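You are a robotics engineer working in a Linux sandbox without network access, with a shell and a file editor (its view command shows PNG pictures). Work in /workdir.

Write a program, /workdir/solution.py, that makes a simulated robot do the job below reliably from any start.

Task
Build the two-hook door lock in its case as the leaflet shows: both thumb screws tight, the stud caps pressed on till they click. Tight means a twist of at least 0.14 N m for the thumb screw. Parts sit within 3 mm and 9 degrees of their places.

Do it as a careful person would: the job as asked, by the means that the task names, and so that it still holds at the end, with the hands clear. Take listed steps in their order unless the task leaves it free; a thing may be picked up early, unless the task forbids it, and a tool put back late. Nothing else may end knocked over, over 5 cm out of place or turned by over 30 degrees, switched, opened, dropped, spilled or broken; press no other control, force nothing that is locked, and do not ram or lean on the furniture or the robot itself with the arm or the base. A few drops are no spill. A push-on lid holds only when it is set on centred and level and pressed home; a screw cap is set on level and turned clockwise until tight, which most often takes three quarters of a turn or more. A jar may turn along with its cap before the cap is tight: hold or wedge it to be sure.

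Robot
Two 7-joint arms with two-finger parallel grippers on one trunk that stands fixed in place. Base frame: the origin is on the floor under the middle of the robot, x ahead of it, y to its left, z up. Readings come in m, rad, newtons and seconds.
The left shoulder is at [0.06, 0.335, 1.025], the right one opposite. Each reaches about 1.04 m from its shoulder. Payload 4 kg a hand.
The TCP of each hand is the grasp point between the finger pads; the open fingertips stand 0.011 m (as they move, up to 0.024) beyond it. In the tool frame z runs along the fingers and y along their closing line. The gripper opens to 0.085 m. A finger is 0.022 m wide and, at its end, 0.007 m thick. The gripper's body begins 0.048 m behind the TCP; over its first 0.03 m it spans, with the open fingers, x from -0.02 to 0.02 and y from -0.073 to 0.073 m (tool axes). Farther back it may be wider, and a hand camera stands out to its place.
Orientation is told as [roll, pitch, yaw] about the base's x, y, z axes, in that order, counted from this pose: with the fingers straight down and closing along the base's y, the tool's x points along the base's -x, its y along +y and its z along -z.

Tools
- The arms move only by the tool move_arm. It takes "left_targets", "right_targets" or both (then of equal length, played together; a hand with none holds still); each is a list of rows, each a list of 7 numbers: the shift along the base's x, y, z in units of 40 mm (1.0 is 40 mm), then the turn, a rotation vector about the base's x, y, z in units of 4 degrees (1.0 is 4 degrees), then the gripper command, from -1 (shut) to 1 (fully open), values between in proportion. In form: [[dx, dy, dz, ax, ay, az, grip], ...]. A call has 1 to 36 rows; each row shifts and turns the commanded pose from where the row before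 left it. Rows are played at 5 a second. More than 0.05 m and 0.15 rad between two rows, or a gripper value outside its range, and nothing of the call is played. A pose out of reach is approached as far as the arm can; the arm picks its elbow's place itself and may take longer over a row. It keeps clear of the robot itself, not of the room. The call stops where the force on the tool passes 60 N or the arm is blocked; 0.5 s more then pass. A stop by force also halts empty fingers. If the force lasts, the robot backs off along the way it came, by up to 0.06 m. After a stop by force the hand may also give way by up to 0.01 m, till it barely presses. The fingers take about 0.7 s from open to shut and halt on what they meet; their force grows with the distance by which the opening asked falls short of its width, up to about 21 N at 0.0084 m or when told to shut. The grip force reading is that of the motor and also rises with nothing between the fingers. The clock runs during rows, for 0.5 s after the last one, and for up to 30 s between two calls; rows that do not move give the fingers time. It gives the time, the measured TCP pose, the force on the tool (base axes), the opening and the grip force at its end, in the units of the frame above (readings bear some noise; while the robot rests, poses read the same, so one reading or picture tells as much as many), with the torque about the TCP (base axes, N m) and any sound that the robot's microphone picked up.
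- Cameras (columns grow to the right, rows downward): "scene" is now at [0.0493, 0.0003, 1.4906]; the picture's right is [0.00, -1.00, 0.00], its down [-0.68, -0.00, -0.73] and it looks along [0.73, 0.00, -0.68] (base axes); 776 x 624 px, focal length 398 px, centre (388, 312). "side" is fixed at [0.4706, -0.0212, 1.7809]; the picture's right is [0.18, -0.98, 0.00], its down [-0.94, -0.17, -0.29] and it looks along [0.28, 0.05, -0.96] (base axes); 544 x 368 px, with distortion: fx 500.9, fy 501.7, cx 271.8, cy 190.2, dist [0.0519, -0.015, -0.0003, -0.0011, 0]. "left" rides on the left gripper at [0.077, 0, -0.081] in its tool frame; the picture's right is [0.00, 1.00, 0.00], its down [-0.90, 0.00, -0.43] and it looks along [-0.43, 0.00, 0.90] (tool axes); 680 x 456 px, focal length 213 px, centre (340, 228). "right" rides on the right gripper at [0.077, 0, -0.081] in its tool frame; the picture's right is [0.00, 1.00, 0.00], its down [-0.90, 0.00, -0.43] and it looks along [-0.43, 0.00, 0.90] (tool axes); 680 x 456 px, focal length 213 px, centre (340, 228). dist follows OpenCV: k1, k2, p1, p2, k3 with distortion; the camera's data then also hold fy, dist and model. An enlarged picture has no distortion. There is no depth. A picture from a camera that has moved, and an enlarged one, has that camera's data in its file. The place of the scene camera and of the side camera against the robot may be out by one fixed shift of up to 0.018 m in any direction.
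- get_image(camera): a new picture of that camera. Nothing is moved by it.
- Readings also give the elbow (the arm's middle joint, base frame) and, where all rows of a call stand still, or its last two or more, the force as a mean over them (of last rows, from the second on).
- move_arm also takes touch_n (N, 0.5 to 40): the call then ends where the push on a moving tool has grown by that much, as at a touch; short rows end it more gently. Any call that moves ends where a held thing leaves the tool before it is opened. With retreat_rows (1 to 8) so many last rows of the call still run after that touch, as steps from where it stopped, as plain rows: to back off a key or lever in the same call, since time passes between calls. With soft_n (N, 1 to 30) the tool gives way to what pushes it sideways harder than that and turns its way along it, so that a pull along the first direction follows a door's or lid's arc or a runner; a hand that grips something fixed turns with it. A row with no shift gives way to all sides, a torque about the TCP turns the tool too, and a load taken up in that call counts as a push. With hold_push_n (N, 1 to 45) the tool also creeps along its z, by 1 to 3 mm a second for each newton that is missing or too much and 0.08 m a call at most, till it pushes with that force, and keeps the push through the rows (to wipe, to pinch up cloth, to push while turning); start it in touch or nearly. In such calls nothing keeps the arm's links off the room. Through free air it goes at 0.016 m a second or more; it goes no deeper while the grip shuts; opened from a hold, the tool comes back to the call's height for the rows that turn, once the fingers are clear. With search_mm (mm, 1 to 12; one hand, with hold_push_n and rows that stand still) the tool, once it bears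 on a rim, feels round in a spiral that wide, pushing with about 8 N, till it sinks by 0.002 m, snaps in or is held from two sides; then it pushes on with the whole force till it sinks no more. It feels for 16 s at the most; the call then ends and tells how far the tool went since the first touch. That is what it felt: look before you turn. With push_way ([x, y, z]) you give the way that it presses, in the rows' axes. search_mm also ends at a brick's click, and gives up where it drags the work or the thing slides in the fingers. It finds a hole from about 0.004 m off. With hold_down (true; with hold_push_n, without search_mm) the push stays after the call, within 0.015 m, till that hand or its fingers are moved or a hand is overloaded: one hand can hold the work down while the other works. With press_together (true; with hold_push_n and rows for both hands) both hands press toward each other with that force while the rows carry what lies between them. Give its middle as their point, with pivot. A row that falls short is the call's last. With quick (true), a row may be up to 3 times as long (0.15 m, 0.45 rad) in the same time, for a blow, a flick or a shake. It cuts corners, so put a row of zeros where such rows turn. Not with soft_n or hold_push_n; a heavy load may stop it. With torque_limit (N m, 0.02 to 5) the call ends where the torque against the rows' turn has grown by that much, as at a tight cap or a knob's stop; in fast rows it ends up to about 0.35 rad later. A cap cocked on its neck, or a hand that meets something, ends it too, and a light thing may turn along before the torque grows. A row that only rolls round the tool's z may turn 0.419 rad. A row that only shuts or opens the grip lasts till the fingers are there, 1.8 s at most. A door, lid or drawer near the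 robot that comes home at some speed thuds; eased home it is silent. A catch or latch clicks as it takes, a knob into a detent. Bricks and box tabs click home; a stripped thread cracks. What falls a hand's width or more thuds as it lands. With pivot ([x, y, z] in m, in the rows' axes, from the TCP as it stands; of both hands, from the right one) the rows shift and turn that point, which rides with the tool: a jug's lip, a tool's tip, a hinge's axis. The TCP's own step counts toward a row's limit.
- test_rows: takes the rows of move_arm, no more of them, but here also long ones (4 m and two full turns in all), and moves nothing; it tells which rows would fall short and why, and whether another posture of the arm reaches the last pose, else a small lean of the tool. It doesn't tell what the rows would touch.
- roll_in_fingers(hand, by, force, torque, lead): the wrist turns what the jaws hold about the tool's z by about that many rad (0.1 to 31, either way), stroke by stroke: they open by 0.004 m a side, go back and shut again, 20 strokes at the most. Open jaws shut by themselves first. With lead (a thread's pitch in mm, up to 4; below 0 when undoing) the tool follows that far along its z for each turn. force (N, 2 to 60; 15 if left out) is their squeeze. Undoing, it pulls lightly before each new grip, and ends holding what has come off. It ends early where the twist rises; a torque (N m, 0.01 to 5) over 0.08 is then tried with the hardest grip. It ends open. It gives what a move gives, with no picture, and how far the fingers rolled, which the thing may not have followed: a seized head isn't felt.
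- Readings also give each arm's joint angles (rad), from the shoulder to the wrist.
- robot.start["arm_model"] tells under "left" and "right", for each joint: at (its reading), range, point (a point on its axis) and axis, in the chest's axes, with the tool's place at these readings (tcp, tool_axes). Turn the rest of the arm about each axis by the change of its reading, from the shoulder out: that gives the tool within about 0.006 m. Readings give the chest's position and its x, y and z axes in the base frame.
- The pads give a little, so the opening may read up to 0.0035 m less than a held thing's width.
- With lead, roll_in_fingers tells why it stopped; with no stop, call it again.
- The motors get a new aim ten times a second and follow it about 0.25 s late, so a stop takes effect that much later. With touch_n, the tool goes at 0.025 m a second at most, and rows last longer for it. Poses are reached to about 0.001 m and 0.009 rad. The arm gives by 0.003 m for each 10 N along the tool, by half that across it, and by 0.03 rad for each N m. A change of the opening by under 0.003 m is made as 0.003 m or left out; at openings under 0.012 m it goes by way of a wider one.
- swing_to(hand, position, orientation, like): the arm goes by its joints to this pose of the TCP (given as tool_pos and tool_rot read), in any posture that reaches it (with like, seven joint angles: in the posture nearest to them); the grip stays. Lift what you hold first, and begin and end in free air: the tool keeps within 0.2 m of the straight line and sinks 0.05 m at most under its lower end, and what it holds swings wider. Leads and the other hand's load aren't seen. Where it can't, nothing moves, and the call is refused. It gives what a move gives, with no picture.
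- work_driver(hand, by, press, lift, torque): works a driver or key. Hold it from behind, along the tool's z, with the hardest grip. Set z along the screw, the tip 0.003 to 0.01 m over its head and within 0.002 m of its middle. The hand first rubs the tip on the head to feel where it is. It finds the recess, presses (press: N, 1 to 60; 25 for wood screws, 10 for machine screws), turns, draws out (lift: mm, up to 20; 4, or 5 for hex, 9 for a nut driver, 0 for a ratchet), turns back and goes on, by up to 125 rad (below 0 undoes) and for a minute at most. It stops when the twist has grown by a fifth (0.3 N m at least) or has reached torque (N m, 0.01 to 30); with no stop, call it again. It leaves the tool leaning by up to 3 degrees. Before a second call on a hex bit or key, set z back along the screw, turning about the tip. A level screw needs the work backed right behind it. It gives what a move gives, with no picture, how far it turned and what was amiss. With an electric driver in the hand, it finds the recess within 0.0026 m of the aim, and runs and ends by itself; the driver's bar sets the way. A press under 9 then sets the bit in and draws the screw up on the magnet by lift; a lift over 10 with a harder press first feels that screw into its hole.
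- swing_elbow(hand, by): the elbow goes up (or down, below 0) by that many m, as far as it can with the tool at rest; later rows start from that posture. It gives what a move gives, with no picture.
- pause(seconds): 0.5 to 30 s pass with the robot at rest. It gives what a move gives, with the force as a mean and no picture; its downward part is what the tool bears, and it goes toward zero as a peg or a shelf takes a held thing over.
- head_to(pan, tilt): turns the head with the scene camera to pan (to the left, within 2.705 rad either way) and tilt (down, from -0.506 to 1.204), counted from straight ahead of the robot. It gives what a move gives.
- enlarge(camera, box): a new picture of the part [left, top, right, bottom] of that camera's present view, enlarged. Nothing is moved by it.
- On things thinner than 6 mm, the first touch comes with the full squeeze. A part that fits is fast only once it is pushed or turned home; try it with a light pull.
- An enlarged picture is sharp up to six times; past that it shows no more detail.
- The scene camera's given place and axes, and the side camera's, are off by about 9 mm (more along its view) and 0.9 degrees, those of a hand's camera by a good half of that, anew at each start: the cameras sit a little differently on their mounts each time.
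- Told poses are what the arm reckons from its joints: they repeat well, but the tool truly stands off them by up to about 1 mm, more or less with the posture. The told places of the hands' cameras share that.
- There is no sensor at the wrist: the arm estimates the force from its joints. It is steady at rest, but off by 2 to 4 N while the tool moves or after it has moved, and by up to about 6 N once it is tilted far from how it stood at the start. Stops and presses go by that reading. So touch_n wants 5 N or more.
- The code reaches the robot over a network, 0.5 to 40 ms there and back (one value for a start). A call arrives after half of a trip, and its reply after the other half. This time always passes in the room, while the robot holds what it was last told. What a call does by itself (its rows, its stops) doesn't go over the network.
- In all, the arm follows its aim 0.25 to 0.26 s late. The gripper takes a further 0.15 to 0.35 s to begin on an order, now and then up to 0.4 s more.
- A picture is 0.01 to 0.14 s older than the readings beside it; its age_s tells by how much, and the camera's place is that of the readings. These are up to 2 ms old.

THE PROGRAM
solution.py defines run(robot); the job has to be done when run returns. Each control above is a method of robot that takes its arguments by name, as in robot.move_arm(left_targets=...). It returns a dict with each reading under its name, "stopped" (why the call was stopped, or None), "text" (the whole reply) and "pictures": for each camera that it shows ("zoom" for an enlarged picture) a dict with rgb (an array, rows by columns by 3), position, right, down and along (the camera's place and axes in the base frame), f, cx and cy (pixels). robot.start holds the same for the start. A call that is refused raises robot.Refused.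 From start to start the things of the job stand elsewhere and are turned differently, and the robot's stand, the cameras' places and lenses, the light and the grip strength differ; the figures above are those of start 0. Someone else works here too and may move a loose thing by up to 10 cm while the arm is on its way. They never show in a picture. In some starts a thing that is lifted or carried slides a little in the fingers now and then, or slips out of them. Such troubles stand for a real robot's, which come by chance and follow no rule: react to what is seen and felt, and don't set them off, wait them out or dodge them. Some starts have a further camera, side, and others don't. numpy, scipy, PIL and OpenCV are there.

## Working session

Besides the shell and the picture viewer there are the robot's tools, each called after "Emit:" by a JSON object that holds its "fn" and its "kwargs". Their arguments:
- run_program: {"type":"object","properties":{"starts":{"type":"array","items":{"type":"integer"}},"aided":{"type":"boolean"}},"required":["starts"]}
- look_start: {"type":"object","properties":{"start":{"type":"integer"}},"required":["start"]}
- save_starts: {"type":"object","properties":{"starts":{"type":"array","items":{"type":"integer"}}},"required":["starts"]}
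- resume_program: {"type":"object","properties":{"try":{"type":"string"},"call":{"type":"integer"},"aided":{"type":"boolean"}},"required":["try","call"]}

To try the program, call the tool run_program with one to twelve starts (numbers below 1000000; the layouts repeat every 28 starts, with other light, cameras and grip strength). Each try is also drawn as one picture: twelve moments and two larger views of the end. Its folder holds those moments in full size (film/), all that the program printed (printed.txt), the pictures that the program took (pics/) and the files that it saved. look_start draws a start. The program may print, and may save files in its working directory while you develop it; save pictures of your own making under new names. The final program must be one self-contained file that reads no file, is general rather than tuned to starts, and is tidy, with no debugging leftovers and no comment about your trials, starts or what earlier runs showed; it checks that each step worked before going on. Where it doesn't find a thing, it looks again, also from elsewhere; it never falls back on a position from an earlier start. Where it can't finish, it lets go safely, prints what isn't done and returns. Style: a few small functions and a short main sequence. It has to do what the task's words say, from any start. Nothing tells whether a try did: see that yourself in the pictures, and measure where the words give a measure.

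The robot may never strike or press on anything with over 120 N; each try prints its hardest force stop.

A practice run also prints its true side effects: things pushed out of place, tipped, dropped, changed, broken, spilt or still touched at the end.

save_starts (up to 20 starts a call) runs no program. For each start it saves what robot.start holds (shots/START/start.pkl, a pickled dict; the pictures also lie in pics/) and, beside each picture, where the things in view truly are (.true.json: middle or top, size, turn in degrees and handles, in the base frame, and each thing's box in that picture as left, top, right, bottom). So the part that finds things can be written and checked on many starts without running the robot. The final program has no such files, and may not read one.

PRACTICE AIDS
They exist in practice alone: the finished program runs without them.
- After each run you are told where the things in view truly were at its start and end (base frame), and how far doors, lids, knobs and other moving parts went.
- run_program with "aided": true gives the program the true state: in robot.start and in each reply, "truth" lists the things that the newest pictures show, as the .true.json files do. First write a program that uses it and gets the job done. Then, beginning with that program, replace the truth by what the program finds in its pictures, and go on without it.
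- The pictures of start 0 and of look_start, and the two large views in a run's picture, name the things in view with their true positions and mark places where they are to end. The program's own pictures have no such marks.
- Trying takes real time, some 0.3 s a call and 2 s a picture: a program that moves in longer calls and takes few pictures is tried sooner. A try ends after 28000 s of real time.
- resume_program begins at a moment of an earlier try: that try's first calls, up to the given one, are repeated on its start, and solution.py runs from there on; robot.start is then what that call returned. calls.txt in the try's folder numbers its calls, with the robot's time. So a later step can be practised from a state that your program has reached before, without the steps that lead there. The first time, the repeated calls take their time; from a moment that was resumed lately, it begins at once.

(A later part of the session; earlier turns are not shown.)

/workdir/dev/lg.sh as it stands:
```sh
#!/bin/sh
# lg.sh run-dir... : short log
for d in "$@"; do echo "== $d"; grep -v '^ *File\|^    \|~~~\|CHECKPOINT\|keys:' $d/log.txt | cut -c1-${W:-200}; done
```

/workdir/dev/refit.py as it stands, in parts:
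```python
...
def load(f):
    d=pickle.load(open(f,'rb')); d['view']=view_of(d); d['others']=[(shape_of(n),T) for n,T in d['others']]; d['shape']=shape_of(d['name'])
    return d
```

```bash
cd /workdir; F='grep -v ELBOW\|text:'; W=210 dev/lg.sh runs/020_start0 | sed -n '33,66p;127,166p' | $F; W=210 dev/lg.sh runs/020_start1 | sed -n '7,68p' | $F
```

```text
201s c113 o7 RESULT screw True
201s c113 o7 STEP 4 _stand cap
201s c113 o7 PICK cap [665.7 107.3 740. ] [0. 0. 0.]
222s c120 o8    fit locate cap 0.68 [ 0.6 -0.4  0.1  0.   0.   0. ]
227s c123 o8    reach True level 0.0->-0.1 gap 0.8 off [ 0.3  0.2  0.1  0.2 -0.2  0.2]
230s c125 o8   picked left 14 open 13.9 cost 1.4 stance [666. 107. 801. 270.   0.   0.] goal [665.7 107.3 740. ] [0. 0. 0.]
234s c128 o8 TRUTH dropped []
234s c128 o8 TROUBLE staged drop
254s c151 o8 SURVEY wanted ['cap', 'rack'] found [('cap', '[687.4 116.1 752. ] [178.5  23.5   0. ]'), ('rack', '[795.1 238.5 740. ] [ 0.   0.  89.6]')]
271s c156 o9    fit locate cap 0.62 [ 0.7 -0.   0.1  0.   0.   0.1] | 0.62 [ 0.7 -0.   0.1  0.   0.   0.1]
271s c156 o9 PICK cap [688.1 116.1 752.1] [178.4  23.7   0. ]
293s c160 o10    fit locate cap 0.64 [ 0.1  0.1  0.1  0.  -0.  -0.3] | 0.64 [ 0.1  0.1  0.1  0.  -0.  -0.3]
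298s c163 o10    reach True level 0.0->-0.1 gap 1.5 off [-0.2  1.  -0.2 -0.3 -0.2  0.2]
301s c165 o10   picked left 14 open 13.9 cost 22.9 stance [677. 114. 804.  15. -20.  -0.] goal [670.  100.  749.1] [ 78.7  78.7 -62.6]
301s c165 o10   SETDOWN cap [670.  100.  749.1] [ 78.7  78.7 -62.6]
311s c169 o11    fit locate_in_hand cap 0.42 [-0.8 -0.3 -0.1  0.  -0.1  0.2] | 0.46 [ 0.4  0.1 -1.9 -0.   0.3 -0.4] | 0.51 [ 0.5  0.2 -2.1 -0.   0.5 -1.9]
318s c173 o11 PICK cap [670.5 102.2 747. ] [ 69.3  69.3 -69.3]
339s c180 o12    fit locate cap 0.49 [-2.   0.3  0.1  0.  -0.   1.1] | 0.50 [  -1.8   -9.9   -0.     0.    -0.  -179.3]
339s c180 o12 TROUBLE no hand can take the cap there
364s c205 o12 SURVEY wanted ['rack'] found [('rack', '[795.2 238.6 740. ] [ 0.   0.  89.7]')]
364s c205 o12 PICK cap [668.6  92.3 747. ] [-69.8  68.9  69.8]
380s c210 o13    fit locate cap 0.39 [ 0.3 -1.1  0.  -0.   0.   1.1] | 0.44 [  -0.1   10.6    0.1    0.     0.  -178.2]
389s c214 o13    reach True level 0.0->-0.2 gap 0.8 off [-0.1  0.2  0.1  0.   0.2 -0.2]
392s c216 o13   picked left 14 open 13.9 cost 7.7 stance [669.  88. 803.  92. -10.   0.] goal [670.  100.  743.8] [-8.6 32.2 29.2]
392s c216 o13   SETDOWN cap [670.  100.  743.8] [-8.6 32.2 29.2]
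403s c220 o14    fit locate_in_hand cap 0.65 [ 0.5 -0.1  0.   0.   0.   0.1] | 0.65 [ 0.5 -0.1  0.1  0.   0.2  0.3] | 0.66 [ 0.5 -0.2  0.1  0.   0.2  0.6]
420s c228 o15    fit locate cap 0.68 [ 0.6 -0.3  0.1 -0.  -0.  -0.2] | 0.68 [ 0.6 -0.3  0.1 -0.  -0.  -0.2]
420s c229 o15 TRUTH checked [669.3  98.6 740.1] [-0.   0.  29.8] []
420s c229 o15 RESULT cap True
754s c420 o32 RESULT spindle True
754s c420 o32 STEP 8 _stand cylinder
754s c420 o32 PICK cylinder [ 604.8 -308.2  740. ] [ 0.   0.  -0.6]
767s c424 o33    fit locate cylinder 0.70 [-0.2  0.9 -0.1  0.   0.   0.5] | 0.77 [ -0.2   0.8  -0.1   0.    0.  159.7]
773s c427 o33    reach True level -0.2->0.3 gap 1.2 off [ 0.3 -0.2  0.3 -0.1 -0.1  0.1]
776s c429 o33   picked right 17 open 16.8 cost 1.4 stance [ 605. -308.  802. -111.   -0.    0.] goal [ 604.8 -308.2  740. ] [ 0.   0.  -0.6]
780s c432 o33 TRUTH dropped [([578.0, -341.0, 749.0], 135.0, 90)]
780s c432 o33 TROUBLE staged drop
810s c460 o33 SURVEY wanted ['cylinder', 'rack'] found [('cylinder', '[ 584.9 -333.7  748.5] [ 100.7   41.9 -100.7]'), ('rack', '[795.3 238.5 740. ] [ 0.   0.  89.5]')]
821s c464 o34    fit locate cylinder 0.68 [ 0.8  0.2 -0.1  0.   0.  -0.3] | 0.69 [  0.8   0.2  -0.1 -31.8 -31.8  -0.3]
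821s c464 o34 PICK cylinder [ 585.7 -333.5  748.4] [ 98.   -0.1 -69.4]
839s c468 o35    fit locate cylinder 0.71 [-0.4  0.1  0.1  0.  -0.   0.4] | 0.77 [ -0.3   0.    0.1 -42.4 -42.4   0.3]
839s c468 o35 TROUBLE the cylinder lies another way up
866s c493 o35 SURVEY wanted ['spindle', 'rack'] found [('rack', '[794.8 238.3 740. ] [ 0.   0.  89.6]'), ('spindle', '[ 578.2 -441.2  740. ] [ 0.   0.  65.1]')]
877s c497 o36    fit locate spindle 0.27 [0.6 1.  0.  0.  0.  6.8] | 0.59 [  1.4   0.6   0.    0.    0.  -64.7]
877s c497 o36 PICK cylinder [ 585.4 -333.5  748.5] [ 78.7 -45.3 -23.4]
896s c501 o37    fit locate cylinder 0.75 [ 0.   0.   0.1 -0.   0.   0.1] | 0.75 [ 0.   0.   0.1 -0.   0.   0.1]
903s c504 o37    reach False level 0.0->0.0 gap 0.8 off [ 4.3 -4.5  5.3 -0.7 -1.3  0.1]
903s c504 o37 TROUBLE the fingers did not close on the cylinder
905s c505 o37 TROUBLE the right arm was stopped
932s c530 o37 SURVEY wanted 22 found 22
55s c39 o0 SURVEY wanted 22 found 22
55s c39 o0 STEP 3 _stand cylinder
55s c39 o0 PICK cylinder [780.3 -34.9 740. ] [0.  0.  0.9]
76s c41 o1    fit locate cylinder 0.64 [-0.4 -0.1 -0.   0.   0.   1.6] | 0.71 [-0.4 -0.1  0.   0.   0.  35.5]
83s c44 o1    reach True level 0.0->-0.2 gap 0.9 off [ 0.   0.2  0.1 -0.1 -0.1  0. ]
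87s c46 o1   picked right 17 open 16.8 cost 3.9 stance [ 774.  -39.  803. -143.   20.    0.] goal [780.3 -34.9 740. ] [0.  0.  0.9]
92s c49 o1 TRUTH dropped [([613.0, -192.0, 749.0], -52.0, 90)]
92s c49 o1 TROUBLE staged drop
117s c75 o1 SURVEY wanted ['cylinder'] found [('cylinder', '[ 622.5 -185.3  748.5] [ 104.5   37.4 -104.5]')]
123s c77 o2    fit locate cylinder 0.79 [ 0.  -0.6 -0.1  0.   0.  -1.2] | 0.79 [  0.   -0.6  -0.1 -58.4 -47.   -1. ]
123s c77 o2 PICK cylinder [ 622.5 -185.8  748.4] [ 105.2   36.5 -105.2]
141s c81 o3    fit locate cylinder 0.75 [ 0.   0.   0.3  0.   0.  -0.6] | 0.82 [  -0.     0.     0.3 -130.1 -101.5   -0.1]
141s c81 o3 TROUBLE the cylinder lies another way up
171s c106 o3 SURVEY wanted ['faceplate'] found [('faceplate', '[529.7 -98.9 740. ] [ -0.   -0.  -98.8]')]
183s c110 o4    fit locate faceplate -0.03 [ -4.1  -1.    0.    0.    0.  -10.9] | 0.30 [ -0.8  -0.8   0.    0.    0.  178.5]
183s c110 o4 TROUBLE the faceplate is not where it was
203s c133 o4 SURVEY wanted ['faceplate', 'rack'] found [('faceplate', '[573.4 -52.9 740. ] [  -0.    -0.  -100.4]'), ('rack', '[760.3 231.4 740. ] [ 0.   0.  91.5]')]
223s c138 o5    fit locate faceplate 0.94 [-0.2  0.7  0.   0.   0.  -0. ] | 0.94 [-0.2  0.7  0.   0.   0.  -0. ]
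223s c138 o5 PICK cylinder [ 622.5 -185.8  748.7] [ 40.2 -81.1  17.8]
255s c145 o6    fit locate cylinder 0.76 [ 0.  -0.1  0.2 -0.   0.  -0. ] | 0.72 [  0.1  -0.1   0.2 -23.7 -18.3  -0. ]
262s c148 o6    reach True level 0.0->0.7 gap 0.8 off [-0.2  0.1 -0.8 -0.   0.1  0.1]
266s c150 o6   picked right 17 open 16.8 cost 12.3 stance [ 608. -204.  807. -326.  -29.   16.] goal [ 580. -230.  740.] [ 0.  0. 90.]
266s c150 o6   SETDOWN cylinder [ 580. -230.  740.] [ 0.  0. 90.]
275s c154 o7    fit locate_in_hand cylinder 0.72 [-0.7  0.2 -0.   0.  -0.2 -0.5] | 0.68 [-1.6  0.1  0.8  0.1 -0.9 -0.4] | 0.55 [-2.  -0.   1.3  0.2 -1.2 -0.3]
285s c160 o8    fit locate cylinder 0.74 [ 0.  -0.1  0.2  0.   0.   2.7] | 0.74 [ 0.  -0.1  0.2  0.   0.   2.7]
285s c161 o8 TRUTH checked [ 580.3 -230.2  740.2] [ 0.   0.  92.7] [([580.0, -230.0, 751.0], 94.0, 0)]
312s c168 o9    fit locate faceplate 0.94 [-0.3 -0.2 -0.   0.   0.   0. ] | 0.94 [-0.3 -0.2 -0.   0.   0.   0. ]
312s c169 o9 TRUTH checked [573.  -52.4 740. ] [  -0.    -0.  -100.4] [([568.0, -52.0, 749.0], -100.0, 0)]
312s c169 o9 RESULT cylinder True
312s c169 o9 STEP 4 _stand screw
312s c169 o9 PICK screw [618.2 -62.1 740. ] [0.  0.  0.1]
337s c176 o10    fit locate screw 0.67 [-0.4 -0.3  0.1  0.   0.  -0.5]
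342s c179 o10    reach True level 0.7->-0.1 gap 9.0 off [ 0.2 -0.6  0.2 -0.1 -0.3  0.4]
346s c181 o10   picked right 19.8 open 20.0 cost 1.4 stance [618. -62. 809. -91.  -0.   0.] goal [618.2 -62.1 740. ] [0.  0.  0.1]
349s c184 o10 TRUTH dropped []
349s c184 o10 TROUBLE staged drop
381s c212 o10 SURVEY wanted ['screw'] found [('screw', '[632.9 -82.6 762. ] [178.4  23.7   0. ]')]
394s c216 o11    fit locate screw 0.51 [ 0.3  0.5 -0.1  0.   0.   0.4] | 0.53 [  0.3   0.5  -0.2   0.    0.  -15.3]
394s c216 o11 PICK screw [633.2 -82.1 761.9] [178.3  24.4   0. ]
419s c223 o12    fit locate screw 0.53 [-0.9  0.6 -0.1 -0.   0.   0.3] | 0.53 [-1.   0.5 -0.  -0.  -0.   4.3]
425s c226 o12    reach True level 0.0->-0.3 gap 1.0 off [ 0.5  0.3  0.1  0.   0.3 -0.5]
428s c228 o12   picked left 19.8 open 19.6 cost 27.0 stance [626. -83. 802.  15. -20.   0.] goal [550.  130.  754.4] [-53.3  92.3  42.4]
428s c228 o12   SETDOWN screw [550.  130.  754.4] [-53.3  92.3  42.4]
444s c232 o13    fit locate_in_hand screw 0.43 [-0.6  0.4 -0.   0.2  0.1 -0.9] | 0.47 [-0.8  0.4  1.5  0.5 -3.2 -2.2] | 0.42 [-1.   0.3  1.8  0.2 -4.  -2.2]
452s c236 o13 PICK screw [548.6 127.5 749.9] [-46.7  80.9  46.7]
459s c238 o14    fit locate screw 0.75 [ 0.   0.4  0.   0.   0.  -0.7] | 0.75 [ 0.   0.4  0.   0.   0.  -0.7]
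467s c243 o14    reach True level -0.3->0.1 gap 1.0 off [ 0.8 -0.6  0.2 -0.2  0.  -0.1]
471s c245 o14   picked left 19.8 open 19.6 cost 9.9 stance [563. 150. 803. 239. -30.   0.] goal [550. 130. 740.] [  -0.   -0. -120.]
471s c245 o14   SETDOWN screw [550. 130. 740.] [  -0.   -0. -120.]
478s c247 o14 TROUBLE the screw slipped out of the fingers
493s c270 o14 SURVEY wanted ['screw'] found [('screw', '[562.9 153.2 749.9] [-121.    12.5  121. ]')]
501s c273 o15    fit locate screw 0.47 [-0.1  0.3  0.   0.   0.   0.7] | 0.47 [-0.1  0.3  0.   0.   0.   0.7]
501s c273 o15 PICK screw [562.8 153.5 749.9] [-121.4   11.8  121.4]
520s c278 o16    fit locate screw 0.74 [0.8 0.1 0.3 0.  0.  2.2] | 0.74 [ 0.8  0.2  0.3 -0.  -0.   2.6]
526s c281 o16    reach True level 0.0->-0.3 gap 0.9 off [ 0.1 -0.3 -0.  -0.2  0.   0. ]
529s c283 o16   picked right 19.8 open 20.0 cost 11.7 stance [538. 158. 803.  -9. -30.  -0.] goal [550. 130. 740.] [ 0.  0. 90.]
529s c283 o16   SETDOWN screw [550. 130. 740.] [ 0.  0. 90.]
539s c287 o17    fit locate_in_hand screw 0.60 [ 0.  -0.   0.1  0.   0.   0.3] | 0.61 [-0.7 -0.2  0.8  0.1 -0.1  0.7] | 0.61 [-0.8 -0.2  0.9  0.  -0.2  1. ]
560s c296 o18    fit locate screw 0.63 [-0.6  0.9 -0.1  0.   0.   1.2] | 0.63 [ -0.6   0.8  -0.    0.    0.  -70.4]
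560s c297 o18 TRUTH checked [548.8 130.9 740. ] [ 0.   0.  19.6] []
560s c297 o18 RESULT screw True
```

```bash
cd /workdir; F='grep -v ELBOW\|text:'; W=230 dev/lg.sh runs/020_start2 | sed -n '18,62p;83,190p' | $F | grep -v "reach True"
```

```text
144s c84 o3 RESULT guide True
144s c84 o3 STEP 4 _stand handle
144s c84 o3 PICK handle [ 593.6 -399.4  740. ] [ 0.   0.  94.9]
155s c88 o4    fit locate handle 0.75 [ 1.2 -0.4  0.2  0.   0.  -0.1]
172s c94 o4   picked right 14 open 14.1 cost 1.4 stance [ 595. -400.  827. -266.   -0.    0.] goal [ 593.6 -399.4  740. ] [ 0.   0.  94.9]
176s c97 o4 TRUTH dropped [([613.0, -390.0, 748.0], -86.0, 93)]
176s c97 o4 TROUBLE staged drop
198s c121 o4 SURVEY wanted ['screw', 'handle'] found [('handle', '[ 633.4 -389.6  749.4] [-69.6 -75.   70.7]'), ('screw', '[ 649.3 -402.6  741.7] [-15.5  55.8  28.3]')]
204s c123 o5    fit locate handle 0.73 [ 0.7  0.6  0.4 -0.  -0.  -0.1] | 0.73 [ 0.8  0.6  0.4  0.  -0.  -0.1]
209s c125 o6    fit locate screw 0.11 [-3.  -4.7  0.   0.  -0.   4.3] | 0.23 [ -0.3  11.7   8.2   3.4  34.8 -70.9]
209s c125 o6 TROUBLE the screw is not where it was
228s c148 o6 SURVEY wanted ['screw'] found [('screw', '[ 665.2 -409.3  741.7] [-53.3  38.8  97.6]')]
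240s c152 o7    fit locate screw 0.30 [-1.4  4.1  0.1  0.  -0.  -4.7] | 0.42 [-17.6  11.1   0.    0.    0.  -93.9]
240s c152 o7 PICK handle [ 634.2 -389.   749.8] [-69.7 -75.   70.6]
250s c156 o8    fit locate handle 0.73 [ 0.  -0.1  0.3  0.   0.  -0. ] | 0.73 [ 0.  -0.1  0.3  0.   0.  -0. ]
260s c161 o8   picked right 12.3 open 12.4 cost 49.7 stance [ 616. -350.  813. -176.  -27.    0.] goal [ 620.  -380.   749.4] [-84.  -48.5  45.6]
260s c161 o8   SETDOWN handle [ 620.  -380.   749.4] [-84.  -48.5  45.6]
262s c163 o9    fit locate_in_hand handle 0.49 [-1.8  1.2  0.9  1.   0.1  3.1] | 0.62 [-2.4  1.3  1.8  1.2  0.2  3.4] | 0.60 [-2.4  1.3  1.8  1.2  0.2  3.4]
269s c167 o9 PICK handle [ 620.2 -380.1  749.4] [-84.  -48.5  45.6]
283s c171 o10    fit locate handle 0.76 [ 0.5 -0.   0.4 -0.   0.  -0.7] | 0.76 [ 0.5 -0.   0.4 -0.   0.  -0.7]
293s c176 o10   picked right 12.3 open 12.4 cost 24.5 stance [ 619. -332.  812.  -30.  -34.   -0.] goal [ 600. -420.  740.] [  0.   0. 150.]
293s c176 o10   SETDOWN handle [ 600. -420.  740.] [  0.   0. 150.]
312s c180 o11    fit locate_in_hand handle 0.41 [ 2.3 -0.5  0.   0.1 -0.   2.2] | 0.51 [ 4.  -1.1 -2.6  1.   0.3  3. ] | 0.50 [ 4.1 -1.  -2.6  0.9  0.4  2.9]
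329s c188 o12    fit locate handle 0.77 [-1.6  0.4  0.2  0.   0.   0.8] | 0.77 [-1.6  0.4  0.2  0.   0.   0.8]
329s c189 o12 TRUTH checked [ 599.  -419.9  740.2] [  0.    0.  150.8] [([599.0, -420.0, 761.0], -29.0, 0)]
329s c189 o12 PICK screw [ 647.6 -398.2  741.8] [-7.  57.  12.7]
339s c193 o13    fit locate screw 0.31 [-3.2 -5.5 -0.  -0.  -0.   0.2] | 0.39 [  21.3   10.3    8.1   37.5   22.  -141.9]
339s c193 o13 TROUBLE the screw is not where it was
368s c220 o13 SURVEY wanted ['detent', 'screw'] found [('detent', '[602.1 -93.9 753.2] [ 42.2 175.    0. ]'), ('screw', '[ 646.  -412.9  749.9] [-38.3  84.   38.3]')]
384s c225 o14    fit locate detent 0.70 [-1.8  3.2  0.6 -0.  -0.   1.5] | 0.66 [ -1.8   3.2 -12.7 161.2 -80.    0. ]
402s c232 o15    fit locate screw 0.69 [0.8 0.  0.1 0.  0.  0.2] | 0.69 [0.8 0.  0.1 0.  0.  0.2]
422s c239 o16    fit locate detent 0.75 [-0.2  0.4  0.3  0.   0.  -0.1] | 0.75 [-0.2  0.4  0.3  0.   0.  -0.1]
422s c240 o16 TRUTH checked [600.1 -90.2 740.9] [  0.    0.  154.3] [([600.0, -90.0, 747.0], 154.0, 0)]
422s c240 o16 PICK screw [ 646.8 -412.9  750. ] [-38.4  83.9  38.4]
443s c245 o17    fit locate screw 0.71 [ 0.5 -0.3  0.3  0.   0.   0.8] | 0.71 [ 0.5 -0.3  0.3  0.   0.   0.8]
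452s c250 o17   picked right 19.8 open 19.5 cost 10.5 stance [ 662. -396.  803. -130.  -30.   -0.] goal [ 610. -350.  740.] [ -0.  -0. -90.]
452s c250 o17   SETDOWN screw [ 610. -350.  740.] [ -0.  -0. -90.]
466s c254 o18    fit locate_in_hand screw 0.58 [ 0.6  0.1  0.1  0.  -0.  -0.1] | 0.62 [ 0.2  0.1  0.8  0.   0.3 -0.2] | 0.61 [ 0.2  0.1  0.8  0.   0.3 -0.2]
485s c262 o19    fit locate screw 0.63 [-0.3 -0.3 -0.1  0.   0.  -0.3] | 0.64 [ -0.3  -0.3  -0.1   0.    0.  112. ]
485s c263 o19 TRUTH checked [ 609.6 -350.7  739.9] [ -0.   -0.  -90.3] []
485s c263 o19 RESULT handle True
618s c335 o26 RESULT screw True
618s c335 o26 STEP 6 _stand cap
618s c335 o26 PICK cap [ 671.4 -502.5  740. ] [ 0.   0.  15.2]
622s c337 o27    fit locate cap 0.73 [ 0.7 -0.5  0.1  0.   0.  -0. ]
629s c342 o27   picked right 14 open 14.1 cost 2.5 stance [ 675. -500.  803. -135.  -10.    0.] goal [ 671.4 -502.5  740. ] [ 0.   0.  15.2]
634s c345 o27 TRUTH dropped []
634s c345 o27 TROUBLE staged drop
649s c367 o27 SURVEY wanted ['cap'] found [('cap', '[ 638.3 -285.2  752. ] [178.5  23.4   0. ]')]
654s c369 o28    fit locate cap 0.63 [-2.1  2.9  0.1 -0.   0.   0.1] | 0.63 [-2.1  2.9  0.1  0.  -0.   5.1]
654s c369 o28 PICK cap [ 636.2 -282.3  752.1] [178.5  23.6   0. ]
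670s c373 o29    fit locate cap 0.64 [ 1.6  0.2  0.2 -0.   0.   0.7] | 0.64 [ 1.6  0.2  0.2 -0.   0.   0.7]
679s c378 o29   picked right 14 open 14.1 cost 25.9 stance [ 627. -285.  804. -345.  -20.   -0.] goal [ 610.  -200.   749.1] [ 78.7  78.7 -62.6]
679s c378 o29   SETDOWN cap [ 610.  -200.   749.1] [ 78.7  78.7 -62.6]
687s c382 o30    fit locate_in_hand cap 0.10 [ 0.5 -0.2  0.   0.   0.   0.1] | 0.44 [-0.6  0.3 -6.5  0.1  0.6 -1.4] | 0.39 [-1.  -0.1 -5.9  0.1  0.1  0.1]
695s c386 o30 PICK cap [ 610.1 -198.7  747. ] [ 69.3  69.3 -69.3]
712s c390 o31    fit locate cap 0.53 [-0.3 -1.7  0.1  0.   0.  -1.8] | 0.52 [ -0.6 -11.7  -0.    0.    0.  177.6]
734s c397 o31   picked right 14 open 14.1 cost 8.0 stance [ 611. -193.  802. -272.   40.    0.] goal [ 610.  -290.   743.8] [  42.8   11.5 -144.6]
734s c397 o31   SETDOWN cap [ 610.  -290.   743.8] [  42.8   11.5 -144.6]
746s c401 o32    fit locate_in_hand cap 0.47 [-0.5 -0.2 -0.   0.   0.  -0.1] | 0.40 [-2.9  0.2  4.8 -0.   6.2 -1.1] | 0.39 [-3.   0.2  5.  -0.   6.6 -1.4]
765s c409 o33    fit locate cap 0.48 [ 1.5  1.7  0.2  0.   0.  -0.5] | 0.61 [   1.     0.9   12.1   46.3 -173.9    0. ]
765s c410 o33 TRUTH checked [ 612.3 -288.3  752.1] [180.   -0.3  -0. ] []
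765s c410 o33 PICK cap [ 612.3 -288.3  752.1] [180.   -0.3  -0. ]
777s c414 o34    fit locate cap 0.62 [-0.7 -0.3  0.1  0.  -0.  -0.1] | 0.64 [-0.7 -0.3 -0.   0.   0.   0.6]
792s c422 o34   picked right 14 open 14.1 cost 32.9 stance [ 612. -288.  801. -149.    0.    0.] goal [ 610. -290.  752.] [173.9  46.6   0. ]
792s c422 o34   SETDOWN cap [ 610. -290.  752.] [173.9  46.6   0. ]
794s c424 o35    fit locate_in_hand cap 0.47 [-0.8  0.  -0.1 -0.   0.1 -0. ] | 0.52 [-0.6  0.  -0.7 -0.   3.2 -0.1] | 0.51 [-0.6  0.  -0.6 -0.   3.4  0.2]
802s c428 o35 PICK cap [ 610.2 -290.1  752. ] [173.9  46.6   0. ]
819s c432 o36    fit locate cap 0.63 [1.4 1.2 0.1 0.  0.  0.1] | 0.63 [1.4 1.2 0.1 0.  0.  0.1]
828s c437 o36   picked right 14 open 14.1 cost 24.1 stance [ 598. -297.  803. -330.  -30.    0.] goal [ 610.  -290.   749.1] [-53.3  92.3  42.4]
828s c437 o36   SETDOWN cap [ 610.  -290.   749.1] [-53.3  92.3  42.4]
844s c441 o37    fit locate_in_hand cap 0.41 [-0.4 -0.2 -0.1 -0.  -0.1  0.3] | 0.45 [-0.9 -0.1  1.4 -0.1 -6.7  0.8] | 0.44 [-0.9 -0.1  1.3 -0.  -6.   1.8]
852s c445 o37 RESULT cap True
852s c445 o37 STEP 7 _stand hook
852s c445 o37 PICK hook [638.   58.4 740. ] [  -0.    -0.  -171.7]
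874s c452 o38    fit locate hook 0.78 [-1.7  1.3  0.2  0.   0.  -0. ]
895s c460 o38   picked left 22 open 22.1 cost 1.4 stance [637.  60. 801.  98.   0.  -0.] goal [638.   58.4 740. ] [  -0.    -0.  -171.7]
899s c463 o38 TRUTH dropped [([631.0, 229.0, 748.0], -171.0, 0), ([603.0, 95.0, 748.0], 180.0, 0)]
899s c463 o38 TROUBLE staged drop
923s c488 o38 SURVEY wanted ['hook'] found [('hook', '[610.   81.8 740. ] [  0.    0.  179.7]')]
940s c493 o39    fit locate hook 0.81 [-1.7  1.1  0.1  0.   0.   0.1] | 0.81 [-1.7  1.1  0.1  0.   0.   0.1]
940s c493 o39 PICK cap [ 608.6 -291.6  747. ] [-46.7  80.9  46.7]
969s c500 o40    fit locate cap 0.57 [-0.2  0.7  0.1 -0.  -0.   1.3] | 0.57 [-0.2  0.7  0.1 -0.  -0.   1.3]
980s c507 o40   picked right 14 open 14.1 cost 7.6 stance [ 617. -276.  803. -299.   40.    0.] goal [ 610.  -290.   743.8] [  42.8   11.5 -144.6]
980s c507 o40   SETDOWN cap [ 610.  -290.   743.8] [  42.8   11.5 -144.6]
992s c511 o41    fit locate_in_hand cap 0.53 [ 0.5 -0.2 -0.1  0.  -0.1 -0.1] | 0.62 [ 2.1  0.5 -2.3 -0.1 -0.1  0.1] | 0.36 [-0.2  0.2  0.8 -0.1 -2.6 -1.1]
1011s c519 o42    fit locate cap 0.68 [-1.5 -0.2  0.1  0.   0.  -0.6] | 0.68 [-1.5 -0.2  0.1  0.   0.  -0.6]
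1011s c520 o42 TRUTH checked [ 608.6 -289.6  740.1] [   0.     0.  -150.6] []
1031s c527 o43    fit locate hook 0.60 [-0.1 -1.   0.   0.   0.   0.1] | 0.62 [-0.1 -0.9 -0.1  0.   0.   0.1]
1031s c528 o43 TRUTH checked [608.2  81.9 740.2] [  0.    0.  179.9] [([631.0, 229.0, 748.0], -171.0, 0), ([603.0, 95.0, 748.0], 180.0, 0)]
1031s c528 o43 RESULT hook True
1031s c528 o43 STEP 8 _stand spindle
1031s c528 o43 PICK spindle [ 784.6 -455.8  744. ] [ 0.   0.  90.1]
1044s c533 o44    fit locate spindle 0.72 [ 0.4  0.1  0.   0.   0.  -0.6]
1051s c538 o44   picked right 8 open 8.0 cost 2.5 stance [ 783. -456.  825. -180.   10.    0.] goal [ 784.6 -455.8  744. ] [ 0.   0.  90.1]
1056s c541 o44 TRUTH dropped [([659.0, -437.0, 750.0], 61.0, 72)]
1056s c541 o44 TROUBLE staged drop
1071s c563 o44 SURVEY wanted ['spindle'] found [('spindle', '[ 674.7 -423.8  744. ] [ 105.6   36.  -105.6]')]
1071s c563 o44 TROUBLE no hand can take the spindle there
1089s c585 o44 PICK spindle [ 674.7 -423.8  744. ] [ 105.6   36.  -105.6]
1089s c585 o44 TROUBLE no hand can take the spindle there
1117s c611 o44 PICK spindle [ 674.7 -423.8  744. ] [ 105.6   36.  -105.6]
1117s c611 o44 TROUBLE no hand can take the spindle there
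1135s c633 o44 SURVEY wanted 22 found 22
1135s c633 o44 RESULT spindle True
1135s c633 o44 STEP 9 _stand hub
1135s c633 o44 PICK hub [ 613.6 -148.4  740. ] [ 0.   0.  48.6]
1163s c637 o45    fit locate hub 0.68 [-1.3  0.8  0.4  0.   0.   1. ]
1171s c642 o45   picked right 23.8 open 23.9 cost 1.4 stance [ 613. -148.  801.  -40.    0.   -0.] goal [ 613.6 -148.4  740. ] [ 0.   0.  48.6]
1175s c645 o45 TRUTH dropped [([608.0, -145.0, 748.0], 41.0, 0)]
1175s c645 o45 TROUBLE staged drop
1198s c669 o45 SURVEY wanted ['hub', 'spindle', 'lever', 'cap'] found [('hub', '[ 613.2 -151.6  740. ] [ 0.   0.  41.3]'), ('cap', '[ 810.  -249.4  740. ] [0. 0. 0.]'), ('lever', '[ 542.4 -337.7  740. ] [ 0.   0.  69.9]'), ('spind
1214s c673 o46    fit locate hub 0.68 [-1.2  1.4  0.4  0.   0.   0.1] | 0.68 [-1.2  1.4  0.4  0.   0.   0.1]
1218s c675 o47    fit locate cap 0.54 [-2.4  3.8  0.2  0.   0.  -0.1] | 0.66 [ -3.7   4.5  11.9 177.2  31.5   0. ]
1228s c679 o48    fit locate lever 0.62 [ 1.2 -0.4  0.3  0.   0.  -0.5] | 0.62 [  1.3  -0.2  16.1  62.4 168.8  -0. ]
1228s c679 o48 TROUBLE no hand can take the spindle there
1276s c712 o49    fit locate hub 0.65 [0.1 0.6 0.5 0.  0.  0.3] | 0.65 [0.1 0.6 0.5 0.  0.  0.3]
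1276s c713 o49 TRUTH checked [ 612.1 -149.5  740.8] [ 0.   0.  41.7] [([608.0, -145.0, 748.0], 41.0, 0)]
1281s c715 o50    fit locate cap 0.60 [-0.1 -0.2  0.1  0.   0.  -0.1] | 0.62 [ -1.2   0.3  11.8 177.2  31.5   0. ]
1281s c716 o50 TRUTH checked [ 807.5 -245.8  740.3] [ 0.   0.  -0.1] []
1290s c720 o51    fit locate lever 0.64 [ 0.1 -0.   0.2  0.   0.  -0. ] | 0.63 [  0.2   0.1  15.8  63.1 168.6   0. ]
1290s c721 o51 TRUTH checked [ 543.7 -338.1  740.4] [ 0.   0.  69.4] [([547.0, -327.0, 748.0], 70.0, 0)]
1290s c721 o51 PICK spindle [ 674.6 -424.6  744. ] [ 103.7   38.4 -103.7]
1290s c721 o51 TROUBLE no hand can take the spindle there
1315s c746 o51 PICK spindle [ 674.6 -424.6  744. ] [ 103.7   38.4 -103.7]
1315s c746 o51 TROUBLE no hand can take the spindle there
1333s c768 o51 SURVEY wanted 22 found 21
1373s c794 o51 SURVEY wanted ['spindle'] found [('spindle', '[ 475.2 -240.4  744. ] [ 68.9  69.5 -68.9]')]
1385s c798 o52    fit locate spindle 0.47 [ 1.2 -1.3  0.   0.   0.  -0.7] | 0.47 [  1.  -43.   -0.    0.    0.  179.4]
1385s c798 o52 PICK spindle [ 476.3 -241.7  744. ] [ 69.4  69.2 -69.4]
1389s c800 o53    fit locate spindle 0.42 [ 0.1 -1.7 -0.   0.   0.  -0.1] | 0.49 [ -0.1 -20.9  -4.  -68.7 -70.3  70.6]
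1389s c800 o53 TROUBLE the spindle lies another way up
1389s c800 o53 RESULT hub False
1389s c800 o53 END real 2220 cpu 201
```

```bash
cd /workdir; python - <<'E'
import pickle,glob,numpy as np
for d in sorted(glob.glob('runs/020_*')+glob.glob('runs/015_*')):
    f=sorted(glob.glob(d+'/ck_*.pkl'))[2]; s=pickle.load(open(f,'rb')); top=s['table']['top']
    rows=np.flatnonzero(top.any(1)); 
    print(d,'x',rows[0]*4+380,rows[-1]*4+380,[(int(np.flatnonzero(top[r])[0]*4-760),int(np.flatnonzero(top[r])[-1]*4-760)) for r in rows[[5,30,60,-30]]], 'parts y',round(min(t['pose'][1,3] for t in s['things'])),round(max(t['pose'][1,3] for t in s['things'])))
F=pickle.load(open('dev/found.pkl','rb'))
print(type(F),list(F)[:20])
E
cat dev/mock.py
```

```text
runs/015_start1 x 480 928 [(-588, 432), (-588, 436), (-588, 436), (-588, 436)] parts y -463 376
runs/015_start2 x 468 928 [(-684, 332), (-688, 336), (-688, 336), (-688, 332)] parts y -532 217
runs/015_start6 x 480 928 [(-688, 336), (-688, 332), (-688, 332), (-688, 336)] parts y -524 269
runs/015_start8 x 480 956 [(-688, 336), (-688, 336), (-688, 336), (-688, 336)] parts y -498 261
runs/020_start0 x 524 928 [(-540, 484), (-536, 484), (-536, 484), (-536, 484)] parts y -393 412
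runs/020_start1 x 480 928 [(-588, 432), (-588, 436), (-588, 432), (-588, 432)] parts y -463 376
runs/020_start2 x 468 928 [(-684, 328), (-688, 332), (-688, 336), (-688, 332)] parts y -532 218
runs/020_start3 x 480 948 [(-488, 532), (-488, 532), (-488, 532), (-488, 532)] parts y -380 455
<class 'dict'> [0, 1, 2, 3, 4, 5, 6, 7, 8, 9, 10, 13]
import sys; sys.path.insert(0,'/workdir/dev')
for f in sorted(__import__('glob').glob('/workdir/src/*.py')): exec(compile(open(f).read(),f,'exec'))
import pickle,time
np.set_printoptions(suppress=True,linewidth=200,precision=1)
FOUND=pickle.load(open('/workdir/dev/found.pkl','rb')); MOUNT=pickle.load(open('/workdir/dev/mounts.pkl','rb'))
G={}
class Fake:
    class Refused(Exception): pass
    def __init__(s):
        s.T={'left':tool_pose(431,160,1064,0),'right':tool_pose(500,-200,1013,0)}; s.o={'left':85.2,'right':85.2}; s.t=0; s.start=s.reply(); s.start['chest position']=[0,0,1.025]; s.hits=set()
    def reply(s,**k):
        r=dict(stopped=None); r.update(k)
        for side,T in s.T.items():
            r[side+'_tool_pos']=T[:3,3]/1e3; r[side+'_tool_rot']=Rotation.from_matrix(T[:3,:3]@DOWN).as_euler('xyz'); r[side+'_opening']=s.o[side]/1e3; r[side+'_joint angles']=[0]*7
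        return r
    def check(s,side):
        b=G['bench']; h=b.hands[side=='right']; T=s.T[side]
        if not b.table or T[2,3]>TABLE+330: return
        for name,p in [(t.kind.name,t.skin) for t in b.things if norm(t.middle[:2]-T[:2,3])<300]+[('leaflet',b.table.backdrop)]:
            q=apply(inv(T),p)
            for i,(lo,hi) in enumerate(gripper_boxes(s.o[side])):
                if np.all((q>lo+.3)&(q<hi-.3),1).any(): s.hits.add((name,i))
            if h.load and name!='leaflet':
                sh=h.load.thing.kind.shape; c=np.round((apply(inv(T@h.load.held),p)-sh.corner)/VOXEL).astype(int); c=c[np.all((c>=0)&(c<sh.core.shape),1)]
                if len(c) and sh.core[c[:,0],c[:,1],c[:,2]].sum()>3: s.hits.add((name,h.load.thing.kind.name))
        if tip_height(T,s.o[side])<-.3: s.hits.add(('table',0))
    def move_arm(s,left_targets=None,right_targets=None,**k):
        side='left' if left_targets else 'right'; rows=left_targets or right_targets; assert len(rows)<=36
        for r in rows:
            st=np.array(r[:6])*ROW_UNITS; assert norm(st[:3])<=50 and norm(st[3:])<=8.6,st; assert -1<=r[6]<=1
            s.T[side]=nudge(s.T[side],st); s.o[side]=(r[6]+1)/2*85.2 or G['width']; s.t+=.2
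            if CHECK and norm(st)>0: s.check(side)
        s.t+=.5
        return s.reply(**({'heard':'snap'} if k.get('hold_push_n',0)>25 else {}))
    def swing_to(s,hand,position,orientation,like):
        s.T[hand]=tool_pose(*np.array(position)*1e3,np.degrees(orientation[2])); s.t+=5; return s.reply()
    def roll_in_fingers(s,hand,**k): s.o[hand]=29.6; return s.reply(stopped='rose to the torque asked for')
def fit(shape,guess,spread,views,others=()): return Fit(guess,.8,100)
Hand.look=lambda *a:None
credit=lambda s,f,v:f.evidence
def gauge(h): h.mount=MOUNT[0,h.side]
Hand.gauge_camera=gauge
_feel=Hand.feel
def feel(h,down,stride=2.):
    who=sys._getframe(1).f_code.co_name
    _feel(h,down-{'reach_down':6*(stride==2),'set_down':5,'insert':4}[who],stride); return stride==2
Hand.feel=feel
def survey(b,afresh=False):
    if b.table: return
    th,top,leaf=FOUND[G['k']]; b.things=[Thing(KINDS[n],T) for n,T in th]; b.table=Table.__new__(Table); b.table.top,b.table.backdrop=top.copy(),leaf
Bench.survey=survey
_grip=Bench.grip
def grip(b,t,p):
    G['width']=p.hold.grip.width; s=p.hand.stance(t.pose@p.tool); G['out'].append(f"{t.kind.name[:4]}:{p.hand.side[0]}{p.hold.grip.width:g}/{s[4]:.0f}/{p.cost:.0f}"); _grip(b,t,p)
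Bench.grip=grip
_sd=Bench.set_down
def sd(b,h,spot): G['out'][-1]+='>TABLE'+('' if spot[2,2]>.99 else '(lying)'); _sd(b,h,spot)
Bench.set_down=sd
_bi=Bench.__init__
def bi(b,r): _bi(b,r); G['bench']=b
Bench.__init__=bi
_tg=tighten
def tighten(b,s): G['width']=19.8; _tg(b,s)
CHECK=True
if __name__=='__main__':
    for k in [int(a) for a in sys.argv[1:]] or FOUND:
        G.update(k=k,out=[]); r=Fake(); t0=time.time(); run(r); b=G['bench']
        print(k,'site',b.site[:2,3],f'{bearing(b.site[:,0]):.0f}',' '.join(G['out']),f'robot {r.t:.0f}s cpu {time.time()-t0:.0f}s',r.hits)
```

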